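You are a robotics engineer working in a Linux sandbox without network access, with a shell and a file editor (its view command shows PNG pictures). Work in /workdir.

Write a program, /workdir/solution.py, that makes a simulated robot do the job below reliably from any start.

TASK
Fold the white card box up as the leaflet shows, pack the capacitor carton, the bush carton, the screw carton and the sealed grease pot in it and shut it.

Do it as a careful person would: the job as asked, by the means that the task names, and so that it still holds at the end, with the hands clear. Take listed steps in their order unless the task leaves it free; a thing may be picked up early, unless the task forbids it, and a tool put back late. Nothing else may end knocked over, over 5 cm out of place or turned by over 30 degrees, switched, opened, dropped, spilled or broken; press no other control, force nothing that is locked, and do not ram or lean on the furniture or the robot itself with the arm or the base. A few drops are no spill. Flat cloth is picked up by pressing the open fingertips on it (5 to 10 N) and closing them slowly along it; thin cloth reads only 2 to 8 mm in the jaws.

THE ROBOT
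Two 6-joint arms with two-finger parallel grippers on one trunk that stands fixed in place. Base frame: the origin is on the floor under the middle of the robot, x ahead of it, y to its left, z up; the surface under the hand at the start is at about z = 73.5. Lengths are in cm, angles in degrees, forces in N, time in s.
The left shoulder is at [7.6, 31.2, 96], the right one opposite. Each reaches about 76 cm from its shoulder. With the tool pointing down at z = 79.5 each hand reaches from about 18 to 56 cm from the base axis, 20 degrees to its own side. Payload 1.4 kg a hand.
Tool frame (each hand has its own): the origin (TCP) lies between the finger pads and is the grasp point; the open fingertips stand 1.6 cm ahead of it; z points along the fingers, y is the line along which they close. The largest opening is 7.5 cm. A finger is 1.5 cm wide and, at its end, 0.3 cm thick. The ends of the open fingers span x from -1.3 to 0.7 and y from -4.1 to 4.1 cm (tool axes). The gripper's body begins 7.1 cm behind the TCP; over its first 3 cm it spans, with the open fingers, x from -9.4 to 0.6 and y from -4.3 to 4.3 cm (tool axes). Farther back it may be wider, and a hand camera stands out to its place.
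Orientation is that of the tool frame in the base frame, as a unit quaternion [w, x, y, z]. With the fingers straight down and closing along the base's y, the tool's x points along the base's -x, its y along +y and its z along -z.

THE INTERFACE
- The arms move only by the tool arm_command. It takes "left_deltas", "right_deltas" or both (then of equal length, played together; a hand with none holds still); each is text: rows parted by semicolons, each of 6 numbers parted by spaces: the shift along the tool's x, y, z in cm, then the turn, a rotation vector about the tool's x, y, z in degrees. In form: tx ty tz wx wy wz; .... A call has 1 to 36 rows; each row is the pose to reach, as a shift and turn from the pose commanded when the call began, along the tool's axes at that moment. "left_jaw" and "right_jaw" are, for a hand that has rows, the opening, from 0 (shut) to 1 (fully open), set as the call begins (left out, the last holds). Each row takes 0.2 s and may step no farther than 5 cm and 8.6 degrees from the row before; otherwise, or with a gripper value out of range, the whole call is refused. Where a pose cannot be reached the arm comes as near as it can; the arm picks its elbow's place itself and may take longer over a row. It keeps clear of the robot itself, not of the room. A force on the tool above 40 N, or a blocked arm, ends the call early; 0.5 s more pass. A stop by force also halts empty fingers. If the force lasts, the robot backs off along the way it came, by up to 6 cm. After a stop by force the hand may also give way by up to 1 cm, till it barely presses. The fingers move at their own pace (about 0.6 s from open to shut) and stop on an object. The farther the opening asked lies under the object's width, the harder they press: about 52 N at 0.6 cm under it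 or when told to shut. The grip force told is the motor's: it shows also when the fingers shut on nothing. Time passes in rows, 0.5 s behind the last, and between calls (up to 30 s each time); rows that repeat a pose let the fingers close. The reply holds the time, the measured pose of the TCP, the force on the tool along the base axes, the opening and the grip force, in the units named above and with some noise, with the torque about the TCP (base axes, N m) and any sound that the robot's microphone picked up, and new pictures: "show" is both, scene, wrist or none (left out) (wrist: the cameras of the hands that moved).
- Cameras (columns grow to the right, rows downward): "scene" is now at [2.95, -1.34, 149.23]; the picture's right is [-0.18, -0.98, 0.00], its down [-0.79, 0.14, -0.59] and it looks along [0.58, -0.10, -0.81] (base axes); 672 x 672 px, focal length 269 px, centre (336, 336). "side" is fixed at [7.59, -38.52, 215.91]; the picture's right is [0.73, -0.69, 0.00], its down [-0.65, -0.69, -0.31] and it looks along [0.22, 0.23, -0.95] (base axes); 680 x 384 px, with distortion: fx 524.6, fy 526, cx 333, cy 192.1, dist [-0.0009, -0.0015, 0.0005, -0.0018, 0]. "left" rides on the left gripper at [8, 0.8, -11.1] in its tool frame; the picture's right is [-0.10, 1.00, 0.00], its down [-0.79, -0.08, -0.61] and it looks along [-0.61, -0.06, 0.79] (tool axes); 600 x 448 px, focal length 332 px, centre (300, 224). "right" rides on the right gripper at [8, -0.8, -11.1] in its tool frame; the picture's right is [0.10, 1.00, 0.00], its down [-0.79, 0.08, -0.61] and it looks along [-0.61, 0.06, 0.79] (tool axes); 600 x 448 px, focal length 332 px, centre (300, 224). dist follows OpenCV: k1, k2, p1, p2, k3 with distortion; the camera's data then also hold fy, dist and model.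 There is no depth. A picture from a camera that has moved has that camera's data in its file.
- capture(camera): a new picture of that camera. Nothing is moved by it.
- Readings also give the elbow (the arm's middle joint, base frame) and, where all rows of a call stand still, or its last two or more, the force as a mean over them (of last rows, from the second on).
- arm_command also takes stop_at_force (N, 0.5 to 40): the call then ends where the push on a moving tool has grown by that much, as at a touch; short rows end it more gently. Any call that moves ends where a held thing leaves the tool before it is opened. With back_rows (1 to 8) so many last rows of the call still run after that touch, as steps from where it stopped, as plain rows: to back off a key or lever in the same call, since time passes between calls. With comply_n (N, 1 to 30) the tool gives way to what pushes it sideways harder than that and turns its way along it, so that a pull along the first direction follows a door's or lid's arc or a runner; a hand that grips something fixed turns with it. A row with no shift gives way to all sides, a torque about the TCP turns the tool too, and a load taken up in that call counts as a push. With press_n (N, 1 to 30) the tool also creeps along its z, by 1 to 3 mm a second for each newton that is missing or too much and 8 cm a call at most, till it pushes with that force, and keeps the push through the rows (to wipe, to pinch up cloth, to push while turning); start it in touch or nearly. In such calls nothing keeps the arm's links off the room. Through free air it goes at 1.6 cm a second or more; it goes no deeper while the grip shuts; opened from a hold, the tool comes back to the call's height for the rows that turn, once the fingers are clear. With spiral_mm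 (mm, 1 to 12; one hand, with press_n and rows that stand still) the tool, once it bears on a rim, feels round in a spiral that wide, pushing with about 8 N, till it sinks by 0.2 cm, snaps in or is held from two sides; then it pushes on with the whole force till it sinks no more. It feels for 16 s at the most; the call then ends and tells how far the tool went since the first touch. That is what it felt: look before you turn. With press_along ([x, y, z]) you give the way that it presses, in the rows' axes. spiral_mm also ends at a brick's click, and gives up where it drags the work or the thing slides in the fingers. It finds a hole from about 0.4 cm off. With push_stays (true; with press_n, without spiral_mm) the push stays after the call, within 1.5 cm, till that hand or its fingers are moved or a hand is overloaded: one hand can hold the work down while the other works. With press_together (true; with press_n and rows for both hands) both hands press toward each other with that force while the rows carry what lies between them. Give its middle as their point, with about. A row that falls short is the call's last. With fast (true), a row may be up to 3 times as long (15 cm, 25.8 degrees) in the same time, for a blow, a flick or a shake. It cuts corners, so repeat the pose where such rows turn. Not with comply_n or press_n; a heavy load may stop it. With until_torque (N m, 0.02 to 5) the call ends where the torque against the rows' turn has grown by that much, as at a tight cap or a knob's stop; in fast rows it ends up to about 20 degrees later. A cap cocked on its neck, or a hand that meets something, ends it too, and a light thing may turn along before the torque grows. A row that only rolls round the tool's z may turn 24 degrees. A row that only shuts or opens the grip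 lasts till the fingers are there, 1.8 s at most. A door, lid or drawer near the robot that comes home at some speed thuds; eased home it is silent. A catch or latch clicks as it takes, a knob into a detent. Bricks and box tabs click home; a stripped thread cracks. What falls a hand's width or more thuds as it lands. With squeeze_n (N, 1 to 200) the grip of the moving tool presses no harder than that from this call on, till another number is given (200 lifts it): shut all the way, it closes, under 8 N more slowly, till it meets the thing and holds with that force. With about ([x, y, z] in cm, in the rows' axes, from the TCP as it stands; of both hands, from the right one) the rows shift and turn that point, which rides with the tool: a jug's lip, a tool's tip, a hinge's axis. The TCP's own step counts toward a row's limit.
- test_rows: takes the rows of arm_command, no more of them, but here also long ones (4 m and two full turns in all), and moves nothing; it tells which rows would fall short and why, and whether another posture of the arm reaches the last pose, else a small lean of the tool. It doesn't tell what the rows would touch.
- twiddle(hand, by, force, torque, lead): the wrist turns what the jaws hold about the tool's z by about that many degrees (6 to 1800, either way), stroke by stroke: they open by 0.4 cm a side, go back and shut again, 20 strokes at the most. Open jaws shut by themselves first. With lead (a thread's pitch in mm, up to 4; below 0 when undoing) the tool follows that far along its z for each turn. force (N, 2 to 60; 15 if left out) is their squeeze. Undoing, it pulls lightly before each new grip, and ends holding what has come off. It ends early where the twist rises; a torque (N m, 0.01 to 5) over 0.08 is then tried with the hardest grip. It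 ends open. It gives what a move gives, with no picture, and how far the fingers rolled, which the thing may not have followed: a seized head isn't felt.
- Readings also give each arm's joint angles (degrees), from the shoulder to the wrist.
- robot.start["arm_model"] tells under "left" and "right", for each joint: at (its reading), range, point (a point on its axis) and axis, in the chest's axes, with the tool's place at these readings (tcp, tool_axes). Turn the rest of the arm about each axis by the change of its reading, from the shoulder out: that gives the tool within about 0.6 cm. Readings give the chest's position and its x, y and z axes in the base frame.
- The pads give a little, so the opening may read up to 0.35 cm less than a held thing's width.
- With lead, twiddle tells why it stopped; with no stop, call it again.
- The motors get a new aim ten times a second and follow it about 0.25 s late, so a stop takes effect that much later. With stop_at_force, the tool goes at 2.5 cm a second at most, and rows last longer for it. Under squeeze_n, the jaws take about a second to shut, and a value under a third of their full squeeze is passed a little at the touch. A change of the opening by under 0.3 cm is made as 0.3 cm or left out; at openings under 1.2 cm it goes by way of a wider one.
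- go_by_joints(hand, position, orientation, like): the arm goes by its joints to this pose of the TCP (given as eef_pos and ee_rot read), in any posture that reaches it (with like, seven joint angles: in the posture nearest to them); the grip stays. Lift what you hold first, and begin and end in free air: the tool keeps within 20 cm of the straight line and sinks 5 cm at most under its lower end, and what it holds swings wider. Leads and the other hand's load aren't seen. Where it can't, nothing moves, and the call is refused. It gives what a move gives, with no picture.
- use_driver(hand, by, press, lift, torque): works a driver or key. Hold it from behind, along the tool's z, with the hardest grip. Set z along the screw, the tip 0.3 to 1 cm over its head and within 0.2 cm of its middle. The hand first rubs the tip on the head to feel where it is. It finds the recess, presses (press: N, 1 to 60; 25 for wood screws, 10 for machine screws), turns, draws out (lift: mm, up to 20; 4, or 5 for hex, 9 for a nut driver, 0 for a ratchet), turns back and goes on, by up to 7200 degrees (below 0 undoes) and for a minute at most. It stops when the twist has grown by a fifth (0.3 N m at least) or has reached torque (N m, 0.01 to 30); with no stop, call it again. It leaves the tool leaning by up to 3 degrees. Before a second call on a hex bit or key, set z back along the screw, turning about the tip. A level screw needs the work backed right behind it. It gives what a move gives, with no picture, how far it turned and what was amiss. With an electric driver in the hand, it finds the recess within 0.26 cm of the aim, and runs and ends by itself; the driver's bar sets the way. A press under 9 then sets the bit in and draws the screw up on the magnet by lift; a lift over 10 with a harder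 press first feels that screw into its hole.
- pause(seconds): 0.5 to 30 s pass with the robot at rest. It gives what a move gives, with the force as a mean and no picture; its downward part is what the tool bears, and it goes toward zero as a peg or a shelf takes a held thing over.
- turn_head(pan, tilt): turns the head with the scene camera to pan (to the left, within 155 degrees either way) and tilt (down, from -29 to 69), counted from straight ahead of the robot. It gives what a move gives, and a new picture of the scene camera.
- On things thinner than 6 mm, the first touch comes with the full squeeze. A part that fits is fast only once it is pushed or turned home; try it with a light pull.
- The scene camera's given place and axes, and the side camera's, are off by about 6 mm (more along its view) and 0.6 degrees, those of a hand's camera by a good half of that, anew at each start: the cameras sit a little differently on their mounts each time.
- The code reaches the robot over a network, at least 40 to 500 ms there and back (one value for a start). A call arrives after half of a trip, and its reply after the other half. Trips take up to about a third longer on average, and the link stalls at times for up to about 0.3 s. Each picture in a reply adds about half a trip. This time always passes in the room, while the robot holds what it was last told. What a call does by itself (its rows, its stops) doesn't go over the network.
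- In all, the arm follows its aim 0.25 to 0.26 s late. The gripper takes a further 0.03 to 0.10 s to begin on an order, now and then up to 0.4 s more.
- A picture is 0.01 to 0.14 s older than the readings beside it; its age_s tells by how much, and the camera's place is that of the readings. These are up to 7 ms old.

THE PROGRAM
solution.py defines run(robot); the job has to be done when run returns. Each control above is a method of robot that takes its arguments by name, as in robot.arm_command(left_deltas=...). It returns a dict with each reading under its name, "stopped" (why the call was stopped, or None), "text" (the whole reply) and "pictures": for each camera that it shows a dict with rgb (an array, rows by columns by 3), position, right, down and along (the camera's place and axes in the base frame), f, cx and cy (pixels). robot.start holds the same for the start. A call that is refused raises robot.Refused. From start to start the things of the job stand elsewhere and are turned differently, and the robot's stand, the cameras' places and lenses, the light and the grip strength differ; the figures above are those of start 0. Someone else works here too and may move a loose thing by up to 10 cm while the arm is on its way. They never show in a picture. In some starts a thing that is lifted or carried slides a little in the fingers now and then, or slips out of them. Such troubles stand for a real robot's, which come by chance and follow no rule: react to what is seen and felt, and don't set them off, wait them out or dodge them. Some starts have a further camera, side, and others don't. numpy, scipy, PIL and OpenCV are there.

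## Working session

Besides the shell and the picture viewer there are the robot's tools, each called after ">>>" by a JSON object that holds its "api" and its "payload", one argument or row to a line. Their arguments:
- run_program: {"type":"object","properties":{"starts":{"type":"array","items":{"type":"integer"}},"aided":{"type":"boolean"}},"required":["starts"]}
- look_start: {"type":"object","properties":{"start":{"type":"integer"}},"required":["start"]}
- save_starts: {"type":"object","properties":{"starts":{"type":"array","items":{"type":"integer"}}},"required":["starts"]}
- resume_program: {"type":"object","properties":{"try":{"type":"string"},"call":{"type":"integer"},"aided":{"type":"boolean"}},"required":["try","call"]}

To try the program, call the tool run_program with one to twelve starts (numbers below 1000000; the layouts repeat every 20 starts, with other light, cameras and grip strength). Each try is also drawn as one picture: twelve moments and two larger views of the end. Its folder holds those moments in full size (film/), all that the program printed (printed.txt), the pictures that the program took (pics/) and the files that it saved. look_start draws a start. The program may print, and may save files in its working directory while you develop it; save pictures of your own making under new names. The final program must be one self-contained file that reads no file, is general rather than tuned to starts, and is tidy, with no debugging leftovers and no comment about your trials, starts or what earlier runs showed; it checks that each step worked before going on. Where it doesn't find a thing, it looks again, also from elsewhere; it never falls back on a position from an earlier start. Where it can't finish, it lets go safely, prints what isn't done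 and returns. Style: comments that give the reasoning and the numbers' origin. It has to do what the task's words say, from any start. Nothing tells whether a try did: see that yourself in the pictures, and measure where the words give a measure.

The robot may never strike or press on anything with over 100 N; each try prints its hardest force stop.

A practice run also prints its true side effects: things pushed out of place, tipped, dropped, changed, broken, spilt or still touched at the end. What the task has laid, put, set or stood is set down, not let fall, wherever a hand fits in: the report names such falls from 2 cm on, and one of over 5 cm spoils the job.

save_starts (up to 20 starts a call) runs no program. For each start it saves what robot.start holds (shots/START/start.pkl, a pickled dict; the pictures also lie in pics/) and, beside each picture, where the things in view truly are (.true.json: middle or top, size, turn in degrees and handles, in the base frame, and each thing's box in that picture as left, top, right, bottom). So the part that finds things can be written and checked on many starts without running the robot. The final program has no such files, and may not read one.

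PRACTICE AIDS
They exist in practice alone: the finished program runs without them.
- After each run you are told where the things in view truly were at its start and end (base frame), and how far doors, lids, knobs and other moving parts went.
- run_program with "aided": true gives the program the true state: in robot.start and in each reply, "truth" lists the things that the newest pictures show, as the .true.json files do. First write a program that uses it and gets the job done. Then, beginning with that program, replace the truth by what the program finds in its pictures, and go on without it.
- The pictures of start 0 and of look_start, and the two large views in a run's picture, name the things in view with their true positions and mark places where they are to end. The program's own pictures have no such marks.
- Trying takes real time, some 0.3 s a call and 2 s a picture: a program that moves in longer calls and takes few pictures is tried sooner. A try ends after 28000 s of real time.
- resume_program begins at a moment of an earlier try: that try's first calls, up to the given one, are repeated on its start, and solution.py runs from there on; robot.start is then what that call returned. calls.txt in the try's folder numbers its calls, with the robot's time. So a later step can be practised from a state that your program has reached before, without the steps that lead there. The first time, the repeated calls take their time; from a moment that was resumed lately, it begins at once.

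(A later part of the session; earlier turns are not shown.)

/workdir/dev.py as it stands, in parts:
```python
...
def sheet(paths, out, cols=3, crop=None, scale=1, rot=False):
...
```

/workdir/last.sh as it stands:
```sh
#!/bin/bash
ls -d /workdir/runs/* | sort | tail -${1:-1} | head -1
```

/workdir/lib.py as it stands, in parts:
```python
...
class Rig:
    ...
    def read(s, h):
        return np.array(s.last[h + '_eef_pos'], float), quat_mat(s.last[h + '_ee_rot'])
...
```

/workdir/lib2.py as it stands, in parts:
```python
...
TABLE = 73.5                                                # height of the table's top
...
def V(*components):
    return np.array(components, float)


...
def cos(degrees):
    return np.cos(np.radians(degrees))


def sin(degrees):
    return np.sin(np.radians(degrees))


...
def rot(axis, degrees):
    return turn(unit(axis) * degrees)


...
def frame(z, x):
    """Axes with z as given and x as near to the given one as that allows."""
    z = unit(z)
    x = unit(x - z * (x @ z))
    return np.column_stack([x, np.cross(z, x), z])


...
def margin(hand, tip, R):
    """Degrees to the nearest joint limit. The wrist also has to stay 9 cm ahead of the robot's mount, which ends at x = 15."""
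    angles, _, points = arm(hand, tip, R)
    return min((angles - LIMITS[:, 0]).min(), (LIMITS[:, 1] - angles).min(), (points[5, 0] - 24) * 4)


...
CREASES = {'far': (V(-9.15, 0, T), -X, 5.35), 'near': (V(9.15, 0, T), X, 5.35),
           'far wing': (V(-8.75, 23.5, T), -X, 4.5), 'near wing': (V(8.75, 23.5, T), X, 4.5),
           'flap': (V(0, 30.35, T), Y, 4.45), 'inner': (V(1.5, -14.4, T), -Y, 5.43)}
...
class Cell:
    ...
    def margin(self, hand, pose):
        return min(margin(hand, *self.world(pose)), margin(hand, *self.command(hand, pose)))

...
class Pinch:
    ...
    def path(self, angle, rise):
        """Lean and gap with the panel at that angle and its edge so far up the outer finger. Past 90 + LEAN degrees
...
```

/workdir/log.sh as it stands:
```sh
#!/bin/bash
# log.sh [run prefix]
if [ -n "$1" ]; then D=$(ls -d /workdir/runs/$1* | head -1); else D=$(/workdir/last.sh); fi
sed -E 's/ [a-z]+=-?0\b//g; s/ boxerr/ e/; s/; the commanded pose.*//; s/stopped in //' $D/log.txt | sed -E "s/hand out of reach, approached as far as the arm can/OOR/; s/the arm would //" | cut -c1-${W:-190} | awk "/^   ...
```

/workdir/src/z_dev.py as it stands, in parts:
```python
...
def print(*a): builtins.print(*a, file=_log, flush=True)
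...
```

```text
truly, at the end (base frame, cm): white card box middle [39.6, -8.0, 73.6], turned -177.0 degrees; capacitor carton middle [35.5, -5.9, 74.9], turned 153.0 degrees; white card box inside top [39.6, -8.2, 73.8], turned -177.0 degrees; bush carton middle [35.7, -12.4, 74.8], turned 168.0 degrees; screw carton middle [43.6, -5.2, 74.7], turned 93.0 degrees; sealed grease pot middle [42.9, -11.7, 74.9], turned 142.0 degrees; white card box right back ear middle [33.7, -16.6, 76.3], turned to 89.5 degrees (shut 90.0, open 0.0); white card box back wall middle [40.0, -16.8, 76.3], turned to 87.5 degrees (shut 90.0, open 0.0); spares board middle [41.6, 17.5, 74.1], turned 152.0 degrees; white card box left back ear middle [46.2, -16.1, 76.3], turned to 89.6 degrees (shut 90.0, open 0.0); white card box right lid wing middle [30.9, -8.7, 77.1], turned to 90.9 degrees (shut 90.0, open 0.0)
truly, parts that move: white card box front wall turns from 90 (shut) to 0 (open) degrees: -0 at the start, -0.3 to 90.6 on the way, 89.7 at the end; white card box right front ear turns from 90 (shut) to 0 (open) degrees: -0 at the start, -30.2 to 162.6 on the way, 89.6 at the end; white card box right side turns from 90 (shut) to 0 (open) degrees: 0 at the start, 0 to 149.4 on the way, 89.1 at the end; white card box wall top turns from 90 (shut) to 0 (open) degrees: -0 at the start, -0.3 to 80.1 on the way, 75.3 at the end; white card box inner wall turns from 90 (shut) to 0 (open) degrees: -0 at the start, -0 to 130.8 on the way, 103.7 at the end; white card box back wall turns from 90 (shut) to 0 (open) degrees: -0 at the start, -0.4 to 90.5 on the way, 87.5 at the end; white card box right back ear turns from 90 (shut) to 0 (open) degrees: 0 at the start, -30.5 to 167.3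 on the way, 89.5 at the end; white card box left front ear turns from 90 (shut) to 0 (open) degrees: -0 at the start, -27 to 164.1 on the way, 89.6 at the end

start 51: the program ran to its end; ended at 1155 s after 628 calls; force stops 1, the hardest at 40 N; side effects: none; picture: runs/086_start51/film.png
truly, at the start (base frame, cm): white card box middle [35.3, -17.5, 73.6], turned -168.0 degrees; capacitor carton middle [42.2, 22.7, 75.8], turned 62.0 degrees; white card box inside top [35.3, -17.6, 73.8], turned -168.0 degrees; bush carton middle [50.8, 26.1, 75.7], turned 62.0 degrees; screw carton middle [52.0, 17.6, 75.6], turned 62.0 degrees; sealed grease pot middle [59.7, 21.4, 75.7], turned 62.0 degrees; white card box front wall middle [33.0, -6.4, 73.6], turned to -0.0 degrees (shut 90.0, open 0.0); white card box wall top middle [32.4, -3.4, 73.6], turned to -0.0 degrees (shut 90.0, open 0.0); white card box inner wall middle [31.8, -0.6, 73.6], turned to -0.0 degrees (shut 90.0, open 0.0); white card box right front ear middle [21.4, -8.8, 73.6], turned to -0.0 degrees (shut 90.0, open 0.0); white card box left front ear middle [44.6, -4.1, 73.6], turned to -0.0 degrees (shut 90.0, open 0.0); white card box right side middle [23.7, -19.8, 73.6], turned to 0.0 degrees (shut 90.0, open 0.0); spares board middle [50.5, 22.3, 74.1], turned 62.0 degrees; white card box left side middle [46.8, -15.1, 73.6], turned to 0.0 degrees (shut 90.0, open 0.0); white card box back wall middle [37.5, -28.6, 73.6], turned to -0.0 degrees (shut 90.0, open 0.0); white card box right back ear middle [26.0, -30.9, 73.6], turned to 0.0 degrees (shut 90.0, open 0.0)
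truly, at the end (base frame, cm): white card box middle [39.0, -8.2, 73.6], turned -177.0 degrees; capacitor carton middle [35.1, -5.8, 74.9], turned -27.0 degrees; white card box inside top [39.0, -8.4, 73.8], turned -177.0 degrees; bush carton middle [35.0, -12.7, 74.8], turned -12.0 degrees; screw carton middle [43.0, -5.3, 74.7], turned 93.0 degrees; sealed grease pot middle [42.4, -11.5, 74.9], turned 21.0 degrees; white card box right back ear middle [33.2, -16.9, 76.3], turned to 89.7 degrees (shut 90.0, open 0.0); white card box back wall middle [39.5, -17.0, 76.3], turned to 87.5 degrees (shut 90.0, open 0.0); spares board middle [50.5, 22.3, 74.1], turned 62.0 degrees; white card box left back ear middle [45.7, -16.1, 76.3], turned to 89.6 degrees (shut 90.0, open 0.0); white card box right lid wing middle [30.3, -9.1, 77.1], turned to 89.5 degrees (shut 90.0, open 0.0)
truly, parts that move: white card box front wall turns from 90 (shut) to 0 (open) degrees: -0 at the start, -0.2 to 90.6 on the way, 89.6 at the end; white card box wall top turns from 90 (shut) to 0 (open) degrees: -0 at the start, -0.1 to 79.6 on the way, 75.8 at the end; white card box inner wall turns from 90 (shut) to 0 (open) degrees: -0 at the start, -0 to 126.5 on the way, 103.2 at the end; white card box right front ear turns from 90 (shut) to 0 (open) degrees: -0 at the start, -19.4 to 165.1 on the way, 89.6 at the end; white card box left front ear turns from 90 (shut) to 0 (open) degrees: -0 at the start, -27.1 to 163.6 on the way, 89.6 at the end; white card box right side turns from 90 (shut) to 0 (open) degrees: 0 at the start, 0 to 145.2 on the way, 89.2 at the end; white card box left side turns from 90 (shut) to 0 (open) degrees: 0 at the start, 0 to 147.8 on the way, 88.8 at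 the end; white card box back wall turns from 90 (shut) to 0 (open) degrees: -0 at the start, -0.1 to 90.5 on the way, 87.5 at the end

start 54: the program ran to its end; ended at 1251 s after 669 calls; force stops 0; side effects: none; picture: runs/086_start54/film.png
truly, at the start (base frame, cm): white card box middle [29.9, -13.0, 73.6], turned 179.0 degrees; capacitor carton middle [37.5, 19.1, 75.8], turned 103.0 degrees; white card box inside top [29.9, -13.1, 73.8], turned 179.0 degrees; bush carton middle [41.8, 27.3, 75.7], turned 103.0 degrees; screw carton middle [48.2, 21.6, 75.6], turned 103.0 degrees; sealed grease pot middle [51.5, 29.6, 75.7], turned 103.0 degrees; white card box front wall middle [30.1, -1.6, 73.6], turned to -0.0 degrees (shut 90.0, open 0.0); white card box wall top middle [30.1, 1.3, 73.6], turned to -0.0 degrees (shut 90.0, open 0.0); spares board middle [44.0, 24.2, 74.1], turned 103.0 degrees; white card box right front ear middle [18.3, -1.5, 73.6], turned to -0.0 degrees (shut 90.0, open 0.0); white card box inner wall middle [30.2, 4.3, 73.6], turned to -0.0 degrees (shut 90.0, open 0.0); white card box right side middle [18.1, -12.8, 73.6], turned to -0.0 degrees (shut 90.0, open 0.0); white card box left front ear middle [41.9, -1.9, 73.6], turned to -0.0 degrees (shut 90.0, open 0.0); white card box left side middle [41.7, -13.1, 73.6], turned to 0.0 degrees (shut 90.0, open 0.0); white card box back wall middle [29.8, -24.3, 73.6], turned to -0.0 degrees (shut 90.0, open 0.0); white card box right back ear middle [18.0, -24.0, 73.6], turned to 0.0 degrees (shut 90.0, open 0.0)
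truly, at the end (base frame, cm): white card box middle [39.2, -9.5, 73.6], turned -177.0 degrees; capacitor carton middle [35.0, -7.4, 74.9], turned 152.0 degrees; white card box inside top [39.2, -9.7, 73.8], turned -177.0 degrees; bush carton middle [35.3, -14.1, 74.8], turned 167.0 degrees; screw carton middle [43.1, -6.7, 74.7], turned 93.0 degrees; sealed grease pot middle [42.6, -12.9, 74.9], turned 105.0 degrees; white card box right back ear middle [33.4, -18.2, 76.3], turned to 89.7 degrees (shut 90.0, open 0.0); spares board middle [44.0, 24.2, 74.1], turned 103.0 degrees; white card box back wall middle [39.6, -18.3, 76.3], turned to 87.6 degrees (shut 90.0, open 0.0); white card box left back ear middle [45.9, -17.5, 76.3], turned to 89.6 degrees (shut 90.0, open 0.0); white card box right lid wing middle [30.4, -10.3, 77.0], turned to 88.2 degrees (shut 90.0, open 0.0); white card box lid middle [39.2, -10.2, 79.0], turned to 91.9 degrees (shut 90.0, open 0.0); white card box right side middle [30.0, -10.0, 76.3], turned to 89.2 degrees (shut 90.0, open 0.0)
truly, parts that move: white card box front wall turns from 90 (shut) to 0 (open) degrees: -0 at the start, -0.2 to 90.6 on the way, 89.6 at the end; white card box wall top turns from 90 (shut) to 0 (open) degrees: -0 at the start, -0.1 to 81.1 on the way, 77.6 at the end; white card box right front ear turns from 90 (shut) to 0 (open) degrees: -0 at the start, -7.5 to 168.1 on the way, 89.6 at the end; white card box inner wall turns from 90 (shut) to 0 (open) degrees: -0 at the start, -0.1 to 124.7 on the way, 101.5 at the end; white card box right side turns from 90 (shut) to 0 (open) degrees: -0 at the start, -0 to 138.4 on the way, 89.2 at the end; white card box left front ear turns from 90 (shut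) to 0 (open) degrees: -0 at the start, -17.9 to 165.1 on the way, 89.6 at the end; white card box left side turns from 90 (shut) to 0 (open) degrees: 0 at the start, 0 to 144.6 on the way, 88.8 at the end; white card box back wall turns from 90 (shut) to 0 (open) degrees: -0 at the start, -0.3 to 90.5 on the way, 87.6 at the end

start 43: the program ran to its end; ended at 1117 s after 601 calls; force stops 6, the hardest at 47 N; side effects: none; picture: runs/086_start43/film.png
truly, at the start (base frame, cm): white card box middle [35.9, -12.2, 73.6], turned 179.0 degrees; capacitor carton middle [47.0, 20.0, 75.8], turned -112.0 degrees; white card box inside top [35.9, -12.4, 73.8], turned 179.0 degrees; bush carton middle [38.8, 15.7, 75.7], turned -112.0 degrees; screw carton middle [36.7, 24.1, 75.6], turned -112.0 degrees; sealed grease pot middle [29.5, 19.4, 75.7], turned -112.0 degrees; white card box right front ear middle [24.2, -0.7, 73.6], turned to -0.0 degrees (shut 90.0, open 0.0); spares board middle [38.7, 19.5, 74.1], turned -112.0 degrees; white card box right side middle [24.0, -12.0, 73.6], turned to 0.0 degrees (shut 90.0, open 0.0); white card box front wall middle [36.0, -0.9, 73.6], turned to -0.0 degrees (shut 90.0, open 0.0); white card box wall top middle [36.1, 2.1, 73.6], turned to -0.0 degrees (shut 90.0, open 0.0); white card box inner wall middle [36.1, 5.1, 73.6], turned to -0.0 degrees (shut 90.0, open 0.0); white card box right back ear middle [23.9, -23.2, 73.6], turned to 0.0 degrees (shut 90.0, open 0.0); white card box left front ear middle [47.8, -1.1, 73.6], turned to -0.0 degrees (shut 90.0, open 0.0); white card box back wall middle [35.7, -23.5, 73.6], turned to -0.0 degrees (shut 90.0, open 0.0); white card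 box left side middle [47.7, -12.4, 73.6], turned to 0.0 degrees (shut 90.0, open 0.0)
truly, at the end (base frame, cm): white card box middle [43.4, -18.6, 73.7], turned -177.0 degrees; capacitor carton middle [47.0, 20.0, 75.8], turned -112.0 degrees; white card box inside top [43.5, -18.8, 73.8], turned -177.0 degrees; bush carton middle [38.8, 15.7, 75.7], turned -112.0 degrees; white card box left back ear middle [50.9, -27.4, 76.8], turned to 72.2 degrees (shut 90.0, open 0.0); white card box back wall middle [44.1, -29.9, 73.6], turned to -0.0 degrees (shut 90.0, open 0.0); white card box right front ear middle [36.4, -10.6, 76.7], turned to 88.9 degrees (shut 90.0, open 0.0); white card box right back ear middle [37.3, -27.3, 76.7], turned to 89.2 degrees (shut 90.0, open 0.0); white card box left side middle [53.1, -18.1, 76.3], turned to 78.6 degrees (shut 90.0, open 0.0); white card box right side middle [34.0, -19.2, 76.3], turned to 82.3 degrees (shut 90.0, open 0.0); white card box inner wall middle [42.6, -3.4, 76.4], turned to 74.8 degrees (shut 90.0, open 0.0); white card box front wall middle [42.8, -7.3, 73.7], turned to 1.6 degrees (shut 90.0, open 0.0); white card box wall top middle [42.6, -4.3, 73.8], turned to 0.2 degrees (shut 90.0, open 0.0); white card box lid middle [44.7, -40.7, 73.6], turned to -0.0 degrees (shut 90.0, open 0.0); white card box left front ear middle [49.9, -8.8, 76.8], turned to 67.3 degrees (shut 90.0, open 0.0); white card box left lid wing middle [55.5, -40.4, 73.7], turned to 0.5 degrees (shut 90.0, open 0.0)
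truly, parts that move: white card box right front ear turns from 90 (shut) to 0 (open) degrees: -0 at the start, -25 to 164 on the way, 88.9 at the end; white card box right side turns from 90 (shut) to 0 (open) degrees: 0 at the start, 0 to 147.5 on the way, 82.3 at the end; white card box front wall turns from 90 (shut) to 0 (open) degrees: -0 at the start, -36.2 to 22.5 on the way, 1.6 at the end; white card box wall top turns from 90 (shut) to 0 (open) degrees: -0 at the start, -0.1 to 12.3 on the way, 0.2 at the end; white card box inner wall turns from 90 (shut) to 0 (open) degrees: -0 at the start, -0.2 to 134.3 on the way, 74.8 at the end; white card box right back ear turns from 90 (shut) to 0 (open) degrees: 0 at the start, -25.2 to 167.3 on the way, 89.2 at the end; white card box left front ear turns from 90 (shut) to 0 (open) degrees: -0 at the start, -32.2 to 123.5 on the way, 67.3 at the end; white card box back wall turns from 90 (shut) to 0 (open) degrees: -0 at the start, -2 to 3.3 on the way, -0 at the end

start 52: the program ran to its end; ended at 1145 s after 680 calls; force stops 1, the hardest at 42 N; side effects: none; picture: runs/086_start52/film.png
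truly, at the start (base frame, cm): white card box middle [25.9, -14.9, 73.6], turned 175.0 degrees; capacitor carton middle [33.6, 30.2, 75.8], turned -16.0 degrees; white card box inside top [25.9, -15.0, 73.8], turned 175.0 degrees; bush carton middle [38.7, 22.5, 75.7], turned -16.0 degrees; screw carton middle [30.6, 19.6, 75.6], turned -16.0 degrees; sealed grease pot middle [36.0, 12.9, 75.7], turned -16.0 degrees; white card box front wall middle [26.9, -3.6, 73.6], turned to -0.0 degrees (shut 90.0, open 0.0); white card box wall top middle [27.2, -0.6, 73.6], turned to -0.0 degrees (shut 90.0, open 0.0); white card box inner wall middle [27.5, 2.3, 73.6], turned to -0.0 degrees (shut 90.0, open 0.0); white card box left front ear middle [38.7, -4.8, 73.6], turned to -0.0 degrees (shut 90.0, open 0.0); spares board middle [35.0, 22.0, 74.1], turned -16.0 degrees; white card box right front ear middle [15.2, -2.6, 73.6], turned to -0.0 degrees (shut 90.0, open 0.0); white card box left side middle [37.6, -16.0, 73.6], turned to -0.0 degrees (shut 90.0, open 0.0); white card box right side middle [14.1, -13.8, 73.6], turned to -0.0 degrees (shut 90.0, open 0.0); white card box back wall middle [24.8, -26.2, 73.6], turned to -0.0 degrees (shut 90.0, open 0.0); white card box left back ear middle [36.6, -27.2, 73.6], turned to 0.0 degrees (shut 90.0, open 0.0)
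truly, at the end (base frame, cm): white card box middle [39.2, -9.3, 73.6], turned -178.0 degrees; capacitor carton middle [35.5, -6.8, 74.9], turned -72.0 degrees; white card box inside top [39.2, -9.4, 73.8], turned -178.0 degrees; bush carton middle [35.0, -13.4, 74.8], turned -87.0 degrees; screw carton middle [43.3, -6.1, 74.7], turned -87.0 degrees; sealed grease pot middle [42.4, -12.5, 74.9], turned -30.0 degrees; spares board middle [35.0, 22.0, 74.1], turned -16.0 degrees; white card box right back ear middle [33.3, -17.8, 76.3], turned to 89.7 degrees (shut 90.0, open 0.0); white card box back wall middle [39.5, -18.0, 76.3], turned to 87.6 degrees (shut 90.0, open 0.0); white card box left back ear middle [45.8, -17.4, 76.3], turned to 89.6 degrees (shut 90.0, open 0.0); white card box right lid wing middle [30.5, -10.0, 77.0], turned to 90.1 degrees (shut 90.0, open 0.0); white card box lid middle [39.2, -10.0, 79.1], turned to 91.6 degrees (shut 90.0, open 0.0); white card box right side middle [30.0, -9.6, 76.3], turned to 89.2 degrees (shut 90.0, open 0.0)
truly, parts that move: white card box front wall turns from 90 (shut) to 0 (open) degrees: -0 at the start, -0.1 to 90.7 on the way, 89.6 at the end; white card box wall top turns from 90 (shut) to 0 (open) degrees: -0 at the start, -0.1 to 81.2 on the way, 77.5 at the end; white card box inner wall turns from 90 (shut) to 0 (open) degrees: -0 at the start, -0 to 126.3 on the way, 101.5 at the end; white card box left front ear turns from 90 (shut) to 0 (open) degrees: -0 at the start, -19.2 to 164.4 on the way, 89.6 at the end; white card box right front ear turns from 90 (shut) to 0 (open) degrees: -0 at the start, -16.7 to 167.8 on the way, 89.6 at the end; white card box left side turns from 90 (shut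) to 0 (open) degrees: -0 at the start, -0 to 145.1 on the way, 88.8 at the end; white card box right side turns from 90 (shut) to 0 (open) degrees: -0 at the start, -0 to 144 on the way, 89.2 at the end; white card box back wall turns from 90 (shut) to 0 (open) degrees: -0 at the start, -0.5 to 90.5 on the way, 87.6 at the end

start 57: the program ran to its end; ended at 1416 s after 742 calls; force stops 0; side effects: none; picture: runs/086_start57/film.png
truly, at the start (base frame, cm): white card box middle [33.2, -7.6, 73.6], turned 175.0 degrees; capacitor carton middle [36.4, 35.3, 75.8], turned 11.0 degrees; white card box inside top [33.2, -7.7, 73.8], turned 175.0 degrees; bush carton middle [44.5, 30.8, 75.7], turned 11.0 degrees; screw carton middle [38.6, 24.5, 75.6], turned 11.0 degrees; sealed grease pot middle [46.4, 21.0, 75.7], turned 11.0 degrees; white card box right side middle [21.5, -6.5, 73.6], turned to 0.0 degrees (shut 90.0, open 0.0); white card box right front ear middle [22.5, 4.7, 73.6], turned to -0.0 degrees (shut 90.0, open 0.0); white card box front wall middle [34.3, 3.7, 73.6], turned to -0.0 degrees (shut 90.0, open 0.0); white card box wall top middle [34.6, 6.7, 73.6], turned to -0.0 degrees (shut 90.0, open 0.0); spares board middle [41.3, 28.6, 74.1], turned 11.0 degrees; white card box inner wall middle [34.8, 9.6, 73.6], turned to -0.0 degrees (shut 90.0, open 0.0); white card box right back ear middle [20.4, -17.7, 73.6], turned to 0.0 degrees (shut 90.0, open 0.0); white card box back wall middle [32.2, -18.8, 73.6], turned to -0.0 degrees (shut 90.0, open 0.0); white card box left side middle [45.0, -8.7, 73.6], turned to 0.0 degrees (shut 90.0, open 0.0); white card box left front ear middle [46.0, 2.5, 73.6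], turned to -0.0 degrees (shut 90.0, open 0.0)
truly, at the end (base frame, cm): white card box middle [39.0, -7.8, 73.6], turned -177.0 degrees; capacitor carton middle [35.0, -5.6, 74.9], turned -26.0 degrees; white card box inside top [39.0, -8.0, 73.8], turned -177.0 degrees; bush carton middle [35.1, -12.0, 74.8], turned -11.0 degrees; screw carton middle [43.0, -4.9, 74.7], turned -86.0 degrees; sealed grease pot middle [42.3, -11.0, 74.8], turned -66.0 degrees; spares board middle [41.3, 28.6, 74.1], turned 11.0 degrees; white card box right back ear middle [33.1, -16.5, 76.3], turned to 89.6 degrees (shut 90.0, open 0.0); white card box back wall middle [39.4, -16.6, 76.3], turned to 87.5 degrees (shut 90.0, open 0.0); white card box left back ear middle [45.6, -15.9, 76.3], turned to 89.6 degrees (shut 90.0, open 0.0)
truly, parts that move: white card box right side turns from 90 (shut) to 0 (open) degrees: 0 at the start, 0 to 148.7 on the way, 89.2 at the end; white card box right front ear turns from 90 (shut) to 0 (open) degrees: -0 at the start, -28.4 to 163.9 on the way, 89.6 at the end; white card box front wall turns from 90 (shut) to 0 (open) degrees: -0 at the start, -0.3 to 90.6 on the way, 89.6 at the end; white card box wall top turns from 90 (shut) to 0 (open) degrees: -0 at the start, -0.3 to 81.2 on the way, 77.6 at the end; white card box inner wall turns from 90 (shut) to 0 (open) degrees: -0 at the start, -0 to 124.9 on the way, 101.4 at the end; white card box right back ear turns from 90 (shut) to 0 (open) degrees: 0 at the start, -28.6 to 168.7 on the way, 89.6 at the end; white card box back wall turns from 90 (shut) to 0 (open) degrees: -0 at the start, -0.3 to 90.6 on the way, 87.5 at the end; white card box left side turns from 90 (shut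) to 0 (open) degrees: 0 at the start, 0 to 142.4 on the way, 88.8 at the end
```

```bash
cd /workdir; W=170 ./log.sh 086_start43 | awk '/===== .* the ears/{p=1} p' | head -60
```

```text
===== 194 the ears [near 85/85 nf 0/-6 nb 0/-6 far 86/86 ff 0/-11 fb 0/-11] e -0.5 0.3 0.3 m89
194 place [ 42. -20. 180.] off [-3.1  -1.55 16.71]
194 wall grip ('near', np.float64(85.45940203671616), -1, 0) room 18
202 place [ 42. -20. 180.] off [-0.29  0.16  0.  ]
207 pin left [-4.6   0.08 16.6 ] [ 2.37 -7.7  -0.11]
228 pin left [ 2.12 -4.89 19.1 ] [  3.55 -18.24  -0.23]
   ! 238  ['right OOR: row 4 (row 4: joint 4 at its end (1 is at the shoulder); short by 0.5 cm and 0.0 degrees)']
246 near back ok +3 (10, 14) 0.9 [nb 91/90 ff 88/55] e -0.1 -0.2 0.8 m146
247 far back ok +1 (9, 12) 0.6 [ff 88/55 fb 91/92] e -0.1 -0.1 0.7 m149
248 near front ok +1 (8, 10) 1.5 [nf 89/89 ff 88/55] e -0.1 -0.1 0.7 m148
249 far front ok +1 (8, 8) 1.5 [ff 54/55] e -0.1 -0.1 0.7 m154
254 pin left [ 0.92 -2.59 16.7 ] [  3.4  -18.22  -0.11]
267 far front ok +5 (24, 24) 0.7 [ff 68/67] e 0.5 -0.0 0.4 m112
272 pin left [ 1.32 -4.57 16.7 ] [  3.31 -18.31  -0.12]
285 far front UNSURE +5 (2, 22) 10.0 [front 0/-15 back -0/3 ff 88/68] e 2.4 -0.8 37.7 m9
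===== 285 the front wall [front 0/-15 back -0/3 near 79/78 nf 88/88 nb 92/90 far 75/72 ff 88/68 fb 91/91] e 2.4 -0.8 37.7 m9
285 place [ 42. -20. 180.] off [-0.04  0.97  1.27]
285 pinch inner room 20
287 approach: look failed [front 0/-15 back -0/3 near 79/78 nf 88/88 nb 92/90 far 75/72 ff 88/68 fb 91/91] e 2.4 -0.8 37.7 m4
291 survey [ 41.   -20.5  141.73] 0.7875101 edge 22.0
301 level -1.8 share 1.08 short -1 sink 0.00
   ! 303 row 3 (right hand): the force on the tool passed its limit at 47 N (the reading []
305 inner ok +1 (25, 52) 3.2 [front 0/-4 inner 2/3 nb 84/90 ff 88/67] e 0.5 -0.6 -0.3 m99
311 level -1.8 share 1.01 short 5 sink 0.10
   ! 313 row 4 (right hand): the force on the tool passed its limit at 47 N (the reading []
315 inner ok +1 (23, 42) 3.0 [front -0/-3 inner 2/1 near 75/78 nb 85/89 ff 88/67] e 0.5 -0.6 -0.3 m101
320 level -1.8 share 0.95 short 6 sink 0.00
   ! 322 row 4 (right hand): the force on the tool passed its limit at 46 N (the reading []
324 inner ok +1 (23, 40) 3.4 [front -0/-4 inner 3/3 near 75/78 nb 85/89 ff 63/67] e 0.5 -0.6 -0.7 m110
334 level -3.6 share 0.99 short 0 sink 0.34
   ! 336 row 3 (right hand): the force on the tool passed its limit at 47 N (the reading []
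338 inner ok +1 (26, 43) 3.0 [front -0/-4 inner 2/3 near 75/78 nb 85/89 ff 64/67] e 0.4 -0.7 -0.2 m118
343 level -1.8 share 1.21 short 1 sink 0.00
347 inner ok +1 (34, 42) 3.0 [front 0/-6 inner 7/13 nb 85/89] e 0.1 -0.6 0.3 m126
352 level -1.8 share 1.00 short 0 sink 0.00
356 inner ok +1 (35, 42) 3.2 [front 0/-6 inner 12/20 nb 85/89] e 0.0 -0.6 -0.3 m128
364 inner ok +1 (50, 56) 2.5 [front 0/-6 inner 19/32 near 74/78 nb 85/89] e 0.2 -0.6 0.5 m81
372 inner ok +1 (50, 57) 2.3 [front -0/-6 inner 22/33 near 74/78 nb 85/89] e 0.2 -0.7 0.7 m82
380 inner ok +1 (50, 57) 2.1 [front -0/-6 inner 25/36 near 74/78 nb 85/89] e 0.3 -0.7 0.8 m81
389 inner ok +1 (50, 57) 2.1 [front -0/-6 inner 29/40 near 74/78 nb 85/89] e 0.3 -0.7 1.0 m80
398 inner ok +1 (50, 57) 2.0 [front -0/-6 inner 32/43 near 74/78 nb 85/89] e 0.3 -0.6 1.1 m82
407 inner ok +1 (49, 57) 1.9 [front -0/-6 inner 35/46 near 74/78 nb 85/89] e 0.4 -0.7 1.3 m80
Trouble with the front wall: the inner panel does not stay up
===== 408 the front wall [front -0/-6 top 2/1 inner 35/46 near 74/78 nf 88/88 nb 85/89 far 72/72 ff 65/67 fb 89/91] e 0.4 -0.7 1.3 m80
410 place [ 42. -20. 180.] off [ 5.79  3.2  36.  ]
410 wall grip ('near', np.float64(76.15569971704193), -1, -0.5) room 11
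418 place [ 42. -20. 180.] off [-0.02  0.13  0.49]
418 pinch inner room 20
428 inner ok +1 (50, 57) 1.8 [front -0/-6 inner 39/49] e 0.2 -0.5 0.7 m80
437 inner ok +1 (51, 57) 1.7 [front -0/-6 inner 42/52] e 0.3 -0.5 0.9 m79
446 inner ok +1 (51, 57) 1.7 [front -0/-6 inner 44/54] e 0.2 -0.5 0.9 m79
455 inner ok +1 (50, 57) 1.7 [front -0/-6 inner 43/53] e 0.3 -0.5 1.0 m80
464 inner ok +1 (49, 57) 1.6 [front -0/-6 inner 46/56] e 0.3 -0.4 0.2 m78
464 place [ 41. -19. 180.] off [-1.11  1.65 -0.19]
464 wall grip ('far', 91, 1, 0) room 18
468 approach: look failed [front -0/-6 top 2/1 inner 43/56 near 76/76 nf 87/88 nb 87/89 far 69/72 ff 65/67 fb 90/91] e -1.3 -0.7 0.2 m74
475 wall grip ('near', 91, 1, 0) room 18
484 pin right [-3.17  5.15 21.8 ] [3.35 2.2  0.11]
484 [inner 41/56 near 84/86 nf 88/88 nb 86/89 far 71/72 ff 64/67 fb 91/91] e -0.3 0.0 0.2 m124
487 hover lead [-19.77   6.57] g 2.4 [-1. -0.  3.] front -0 top 1 inner 56 near 86 far 72 nf 88 ff 67
```

```bash
cd /workdir && W=170 ./log.sh 086_start59 | awk '/===== .* the front/{p=1} p' | head -62 | tail -48
```

```text
322 wall grip ('far', np.float64(87.20972723288527), -1, 0) room 17
330 place [ 41. -19. 180.] off [ 0.07 -0.05 -0.03]
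330 wall grip ('far', 91, 1, 0) room 18
335 wall grip ('near', 91, -1, 0) room 18
345 pin right [ 1.79  2.21 21.  ] [3.35 2.23 0.04]
345 [top 2/2 inner 46/47 near 84/84 nf 90/90 nb 94/94 far 87/86 ff 89/90 fb 89/89] e 0.2 0.0 0.7 m152
348 hover lead [-19.27   6.9 ] g 2.41 [ 4. -0.  3.] front 0 top 2 inner 47 near 84 far 86 nf 90 ff 90
359 up lead [-10.77   8.22] g 0.25 [-3.  3.  3.] front 64 top 1 inner 26 near 84 far 86 nf 90 ff 90
362 let go lead [-12.78  11.58] g 3.02 [ 5. -5. -2.] front 31 top 2 inner 48 near 84 far 86 nf 90 ff 90
369 roll lead [-7.22  7.81] g 5.33 [ 3. -4.  2.] front 74 top 7 inner 78 near 84 far 86 nf 90 ff 90
372 74 90 [-0.  0. -2.] lead [-6.5   7.28] g 4.54 [ 2. -3.  2.] front 78 top 8 inner 85 near 84 far 86 nf 90 ff 90
374 75 102 [-0.  0. -2.] lead [-5.71  6.49] g 4.82 [ 3. -5.  3.] front 84 top 10 inner 95 near 84 far 86 nf 90 ff 90
377 76 114 [-0. -1. -3.] lead [-5.48  5.55] g 4.82 [0. 0. 3.] front 88 top 11 inner 108 near 84 far 86 nf 90 ff 90
379 80 126 [-0. -1. -3.] lead [-5.68  4.43] g 4.18 [ 3. -4.  4.] front 88 top 12 inner 126 near 85 far 86 nf 89 ff 90
383 85 138 [ 1. -2. -3.] lead [-5.63  3.17] g 3.35 [ 2. -2.  4.] front 90 top 12 inner 138 near 86 far 86 nf 90 ff 90
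   ! 384 row 2 (left hand): the held thing left the tool
386 88 152 [ 1. -2. -4.] lead [-6.32  2.59] g 2.59 [-0.  1.  9.] front 90 top 24 inner 150 near 86 far 87 nf 90 ff 90
389 shut lead [-7.88  2.39] g 0.83 [ 3. -4.  5.] front 91 top 56 inner 179 near 88 far 88 nf 90 ff 90
   ! 394  ['right OOR: row 18 (row 18: meet the other arm; short by 0.9 cm and 0.0 degrees)']
   ! 395  ['right OOR: row 1 (row 1: meet the other arm; short by 0.6 cm and 0.0 degrees)']
   ! 397  ['right OOR: row 1 (row 1: meet the other arm; short by 0.6 cm and 0.0 degrees)']
402 pressed 0 [-5.89 -3.61 10.26] [-2. -0. -1.] lead [-7.86  1.12] g 0.86 [-2.  2.  4.] front 90 top 59 inner 180 near 88 far 88 nf 90 ff 90
404 eased 0 lead [-7.56  1.23] g 1.3 [-1. -0.  1.] front 90 top 56 inner 175 near 88 far 88 nf 90 ff 90
   ! 406  ['right OOR: row 1 (row 1: meet the other arm; short by 0.5 cm and 0.0 degrees)']
   ! 407  ['right OOR: row 1 (row 1: meet the other arm; short by 2.8 cm and 4.0 degrees)']
   ! 408  ['right OOR: row 1 (row 1: meet the other arm; short by 2.8 cm and 4.0 degrees)']
411 pressed 0 [-5.89 -3.61 10.27] [-1.  0. -2.] lead [-7.84  1.2 ] g 0.86 [ 1.  1. -1.] front 90 top 59 inner 179 near 88 far 88 nf 90 ff 90
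413 eased 0 lead [-7.58  1.19] g 1.3 [ 1. -1.  1.] front 90 top 56 inner 175 near 88 far 88 nf 90 ff 90
   ! 415  ['right OOR: row 1 (row 1: meet the other arm; short by 0.6 cm and 0.0 degrees)']
   ! 416  ['right OOR: row 1 (row 1: meet the other arm; short by 2.5 cm and 3.0 degrees)']
   ! 417  ['right OOR: row 1 (row 1: meet the other arm; short by 2.6 cm and 3.0 degrees)']
420 pressed 0 [-5.89 -3.61 10.28] [-2.  0. -1.] lead [-7.88  1.18] g 0.9 [-1.  2.  0.] front 90 top 60 inner 179 near 88 far 88 nf 90 ff 90
422 eased 0 lead [-7.64  1.18] g 1.33 [-0.  0.  0.] front 90 top 56 inner 174 near 88 far 88 nf 90 ff 90
   ! 424  ['right OOR: row 1 (row 1: meet the other arm; short by 0.6 cm and 0.0 degrees)']
   ! 425  ['right OOR: row 1 (row 1: meet the other arm; short by 2.8 cm and 3.0 degrees)']
   ! 426  ['right OOR: row 1 (row 1: meet the other arm; short by 2.9 cm and 3.0 degrees)']
429 pressed 0 [-5.89 -3.61 10.29] [-0.  1. -0.] lead [-7.85  1.18] g 0.86 [ 0. -0. -0.] front 90 top 59 inner 180 near 88 far 88 nf 90 ff 90
431 eased 0 lead [-7.61  1.19] g 1.3 [ 0. -1.  0.] front 90 top 56 inner 175 near 88 far 88 nf 90 ff 90
   ! 433  ['right OOR: row 1 (row 1: meet the other arm; short by 0.6 cm and 0.0 degrees)']
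   ! 434  ['right OOR: row 1 (row 1: meet the other arm; short by 2.7 cm and 3.0 degrees)']
   ! 435  ['right OOR: row 1 (row 1: meet the other arm; short by 2.6 cm and 3.0 degrees)']
438 pressed 0 [-5.89 -3.61 10.3 ] [-0. -0. -2.] lead [-7.87  1.18] g 0.86 [-0. -0.  1.] front 90 top 59 inner 179 near 88 far 88 nf 90 ff 90
440 eased 0 lead [-7.61  1.18] g 1.3 [ 0. -1.  0.] front 90 top 56 inner 175 near 88 far 88 nf 90 ff 90
   ! 442  ['right OOR: row 1 (row 1: meet the other arm; short by 0.5 cm and 0.0 degrees)']
   ! 443  ['right OOR: row 1 (row 1: meet the other arm; short by 2.8 cm and 3.0 degrees)']
   ! 444  ['right OOR: row 1 (row 1: meet the other arm; short by 2.9 cm and 3.0 degrees)']
447 pressed 0 [-5.88 -3.63 10.31] [-1.  0. -1.] lead [-7.88  1.16] g 0.86 [-0. -0. -0.] front 90 top 59 inner 180 near 88 far 88 nf 90 ff 90
449 eased 0 lead [-7.65  1.17] g 1.3 [0. 1. 0.] front 90 top 56 inner 175 near 88 far 88 nf 90 ff 90
```

```bash
cd /workdir && awk '$1>=229 && $1<=286' runs/086_start43/forces.txt | cut -c1-90; ls runs/086_start43/v2[3-9]*; python3 - <<'E'
import sys,glob; sys.path.append('/workdir'); import dev
f=[x for x in sorted(glob.glob('/workdir/runs/086_start43/v2[3-9]*.jpg')) if int(x[-7:-4])>=249]
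dev.sheet(f[:12],'/workdir/tmp/a.png',cols=4,scale=.6)
E
```

```text
229 r tip [  9.56 -13.36   7.61] F [-0. -0.  3.] gap 4.08 grip 0
231 r tip [  4.26 -12.06   7.44] F [ 0.  0. -2.] gap 4.08 grip 0
232 r tip [ 9.13 -6.19  2.68] F [-4. -3. -1.] gap 5.97 grip 0
233 r tip [ 9.08 -6.08  2.72] F [ 2. -0. -0.] gap 1.27 grip 0
234 r tip [ 9.05 -7.98  8.  ] F [-0.  1. -2.] gap 6.02 grip 0
235 r tip [ -9.21 -13.13   7.08] F [-12.  -5.  -2.] gap 3.92 grip 0
237 r tip [ -4.71 -12.26   7.71] F [ 5.  1. -2.] gap 3.92 grip 0
238 r tip [-10.87 -12.7    7.82] F [4. 1. 1.] gap 6.02 grip 0
239 r tip [-9.92 -5.93  3.01] F [-9. -2. -1.] gap 3.05 grip 0
240 r tip [-9.58 -7.9   8.33] F [-2. -1. -2.] gap 6.05 grip 0
241 r tip [ 0.03 15.88 10.03] F [ 0.  1. -1.] gap 6.05 grip 0
242 l tip [  3.1  -17.95   2.18] F [-0. -1. -1.] gap 0.00 grip 31
243 l tip [ 14.3  -68.33  23.92] F [ 0.  1. -1.] gap 0.00 grip 32
245 r tip [5.3  8.33 9.98] F [-4.  1. -0.] gap 7.51 grip 0
250 r tip [-0.02 16.   10.12] F [ 2. -1.  1.] gap 7.51 grip 0
251 l tip [  3.   -17.96   8.29] F [-0. -0.  2.] gap 0.00 grip 31
253 l tip [  3.02 -17.94   2.83] F [ 7. -2.  3.] gap 0.00 grip 32
254 l tip [  3.4  -18.22  -0.11] F [ 1. -3. 17.] gap 0.00 grip 31
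255 r tip [ -9.79 -13.35   7.91] F [-7. -4.  0.] gap 3.89 grip 0
257 r tip [-8.15 -5.78  1.98] F [11.  3. -0.] gap 6.05 grip 2
258 r tip [-7.78 -5.4   1.99] F [ 5.  1. -2.] gap 5.27 grip 11
259 r tip [-8.97 -7.81  7.47] F [ 0.  0. -2.] gap 5.97 grip 0
260 r tip [ 0.05 15.98 10.23] F [ 3. -0. -0.] gap 5.97 grip 0
261 l tip [  3.01 -17.97   2.14] F [-4.  1. -2.] gap 0.00 grip 32
262 l tip [ 15.6  -68.4   23.97] F [ 6.  4. -3.] gap 0.00 grip 31
264 r tip [-5.15 -8.45 10.05] F [-1. -0.  0.] gap 7.45 grip 0
266 r tip [-5.71 -9.88  9.91] F [ 2.  0. -2.] gap 7.45 grip 0
268 r tip [ 0.08 15.92 10.23] F [ 0.  1. -3.] gap 7.45 grip 0
269 l tip [  2.82 -17.96   8.36] F [-1.  1.  2.] gap 0.00 grip 32
271 l tip [  2.86 -17.96   2.89] F [ 1. -1.  3.] gap 0.00 grip 32
272 l tip [  3.31 -18.31  -0.12] F [ 1. -5. 17.] gap 0.00 grip 31
273 r tip [ -9.79 -13.19   7.76] F [-9. -3.  1.] gap 4.02 grip 0
275 r tip [-8.41 -5.59  2.27] F [7. 2. 0.] gap 6.05 grip 2
276 r tip [-7.13 -5.23  2.11] F [ 8.  3. -3.] gap 6.05 grip 13
277 r tip [-7.04 -6.56  7.01] F [ 8.  4. -8.] gap 5.99 grip 47
278 r tip [-1.42 14.65  9.05] F [-3.  1. -1.] gap 5.97 grip 0
279 l tip [  2.97 -17.98   2.2 ] F [-1.  1. -4.] gap 0.00 grip 31
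280 l tip [ 15.45 -68.57  24.01] F [ 2.  2. -2.] gap 0.00 grip 32
282 r tip [-5.36 -8.39  9.9 ] F [-9. -5. -1.] gap 7.45 grip 0
284 r tip [-5.54 -8.48  9.92] F [ 8.  4. -1.] gap 7.45 grip 0
286 r tip [  1.34 -16.27   7.39] F [7. 4. 0.] gap 7.45 grip 0
runs/086_start43/v230.jpg
runs/086_start43/v236.jpg
runs/086_start43/v244.jpg
runs/086_start43/v246.jpg
runs/086_start43/v247.jpg
runs/086_start43/v248.jpg
runs/086_start43/v249.jpg
runs/086_start43/v252.jpg
runs/086_start43/v256.jpg
runs/086_start43/v263.jpg
runs/086_start43/v265.jpg
runs/086_start43/v267.jpg
runs/086_start43/v270.jpg
runs/086_start43/v274.jpg
runs/086_start43/v281.jpg
runs/086_start43/v283.jpg
runs/086_start43/v285.jpg
runs/086_start43/v287.jpg
runs/086_start43/v289.jpg
runs/086_start43/v293.jpg
runs/086_start43/v295.jpg
runs/086_start43/v297.jpg
```

View /workdir/tmp/a.png

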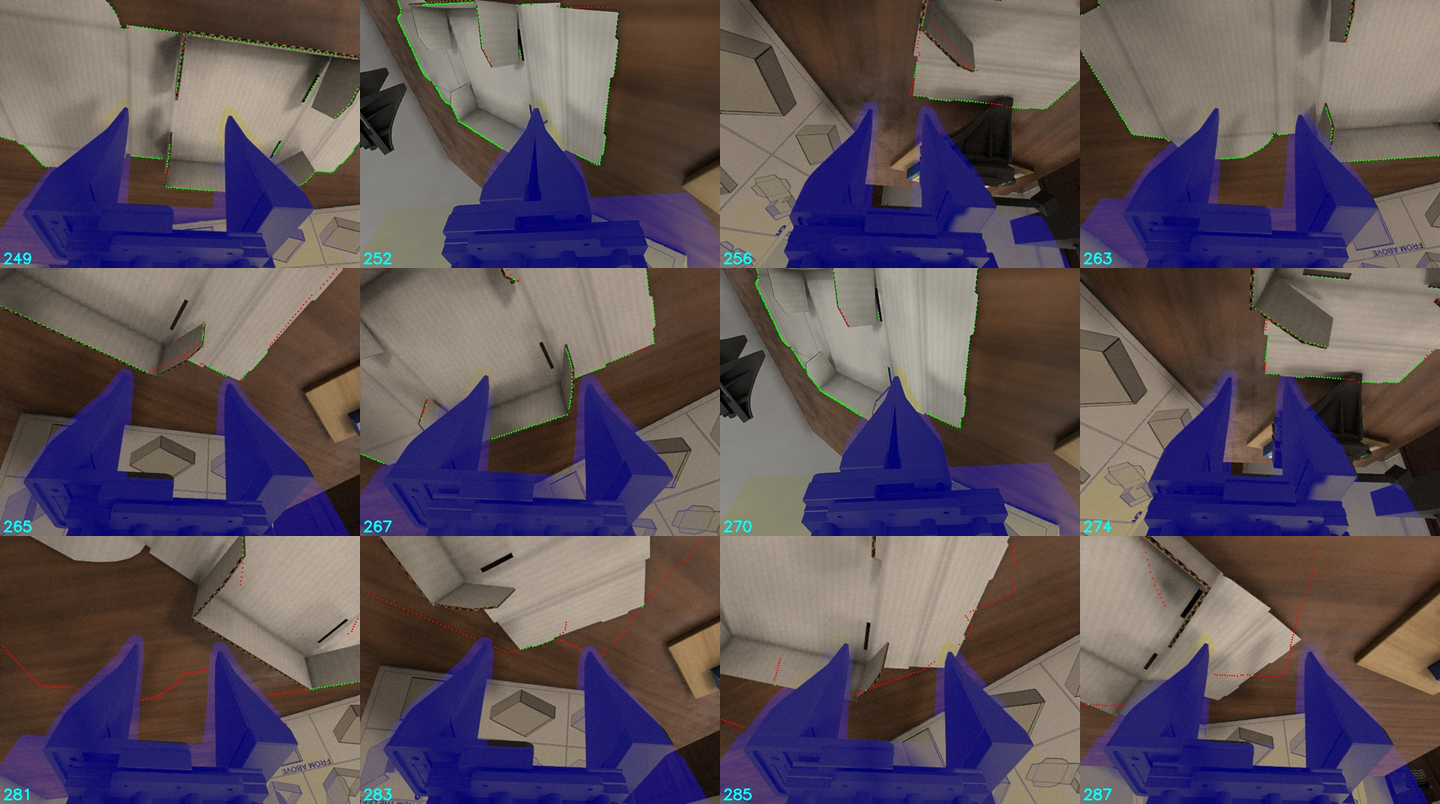

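```bash
cd /workdir && cat > tmp/e1.py <<'E'
exec(open('/workdir/lib2.py').read())
np.set_printoptions(precision=0,suppress=True,linewidth=200)
for bx in (40,41,42):
  o,B=V(bx,-20,TABLE),rot(Z,180)
  for wall in ('far','near'):
    for end in ('front','back'):
        out, along = CREASES[wall][1], (-Y if end == 'front' else Y)
        gap, slant, first = (4, .36, -24) if end == 'front' else (6, 0, -38)
        R = frame(-Z + slant * along, -along)
        def m(finger, angle, radius, height, hinge=9.4,gap=gap):
            tip = (out * (hinge - radius * sin(angle) - finger * gap / 2) + Z * height + along * (8.33 + radius * cos(angle) + slant * max(3.5 - height, 0)))
            return margin('right',o+B@tip,B@R)
        print(bx,wall,end,V(m(1,first,5.4,7.5),m(1,first,5.4,1.1),m(1,50,4.4,1.1),m(1,105,4.1,1.1),m(1,40,4.8,7.5),m(-1,18,4.6,7.5,9.7,6),m(-1,18,4.2,2.6,9.7,6),m(-1,54,4.2,2.6,9.7,6),m(-1,90,4.2,2.6,9.7,6),m(-1,135,4,2.6,9.15,6),m(-1,100,3,8,9.15,6)))
E
python3 tmp/e1.py; for s in 53 49 51 52; do grep -B3 -A1 "force on" runs/086_start$s/log.txt | grep -E "force on|ok" | cut -c1-110; done
```

```text
40 far front [33. 43. 55. 53. 43. 29. 37. 43. 45. 44. 35.]
40 far back [31. 37. 37. 31. 38. 28. 36. 35. 32. 28. 31.]
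40 near front [26. 26. 48. 50. 47. 19. 18. 27. 30. 27. 27.]
40 near back [25. 25. 39. 31. 40. 19. 18. 27. 30. 27. 27.]
41 far front [30. 41. 53. 52. 42. 26. 34. 41. 43. 42. 33.]
41 far back [29. 37. 37. 31. 38. 26. 34. 35. 32. 28. 30.]
41 near front [30. 30. 52. 54. 51. 23. 22. 31. 34. 31. 31.]
41 near back [29. 29. 38. 31. 40. 23. 22. 31. 34. 28. 31.]
42 far front [28. 38. 51. 52. 40. 23. 30. 38. 41. 40. 31.]
42 far back [27. 37. 36. 31. 38. 24. 32. 35. 32. 28. 28.]
42 near front [34. 34. 56. 56. 52. 27. 26. 35. 38. 35. 35.]
42 near back [33. 33. 38. 31. 39. 27. 26. 35. 34. 28. 33.]
77 far ok +1 (41, 41) 1.1 [far 52/52] boxerr -0.1 -0.0 -0.8 m150
88 far ok +1 (31, 31) 2.0 [far 73/73] boxerr -0.1 0.1 -0.4 m126
   ! 100 stopped in row 4 (right hand): the force on the tool passed its limit at 41 N (the reading []
102 far ok +1 (23, 25) 1.4 [far 82/83 ff 0/-6 fb -0/-6] boxerr -0.2 0.1 -0.6 m129
   ! 441 stopped in row 2 (right hand): the force on the tool passed its limit at 44 N (the reading []
443 near wing ok +1 (34, 34) 1.2 [nw 2/2] boxerr -0.1 -0.3 -0.3 m115
   ! 378 stopped in row 6 (right hand): the force on the tool passed its limit at 49 N (the reading []
380 far wing ok +1 (44, 44) 1.4 [fw 14/14] boxerr -0.1 -0.2 -0.3 m117
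436 near wing ok +1 (26, 26) 1.2 [nw 17/17] boxerr -0.1 -0.3 -0.3 m120
446 near wing ok +1 (40, 40) 1.2 [nw 33/32] boxerr -0.2 -0.4 -0.1 m111
456 near wing ok +1 (40, 40) 1.0 [nw 53/52] boxerr -0.2 -0.4 -0.1 m115
   ! 459 stopped in row 6 (right hand): the force on the tool passed its limit at 42 N (the reading []
471 near wing ok +1 (38, 38) 1.0 [nw 87/88] boxerr -0.1 -0.3 0.0 m127
133 near ok +1 (43, 43) 1.4 [near 49/49 ff 0/-4 fb 0/-8] boxerr -0.0 0.2 -0.1 m136
144 near ok +1 (35, 35) 1.7 [near 71/71 ff 0/-4 fb 0/-8] boxerr 0.0 0.1 -0.1 m132
   ! 158 stopped in row 3 (right hand): the force on the tool passed its limit at 40 N (the reading []
159 near ok +1 (47, 47) 2.1 [near 84/84 nf 0/-3 nb 0/-3 fb 0/-8] boxerr -0.4 0.2 -1.1 m84
47 far ok +3 (47, 47) 2.0 [far 17/17] boxerr 0.3 -0.0 -0.1 m136
   ! 55 stopped in row 3 (right hand): the force on the tool passed its limit at 42 N (the reading []
57 far ok +1 (41, 41) 1.3 [far 32/32] boxerr 0.4 -0.0 -0.4 m137
```

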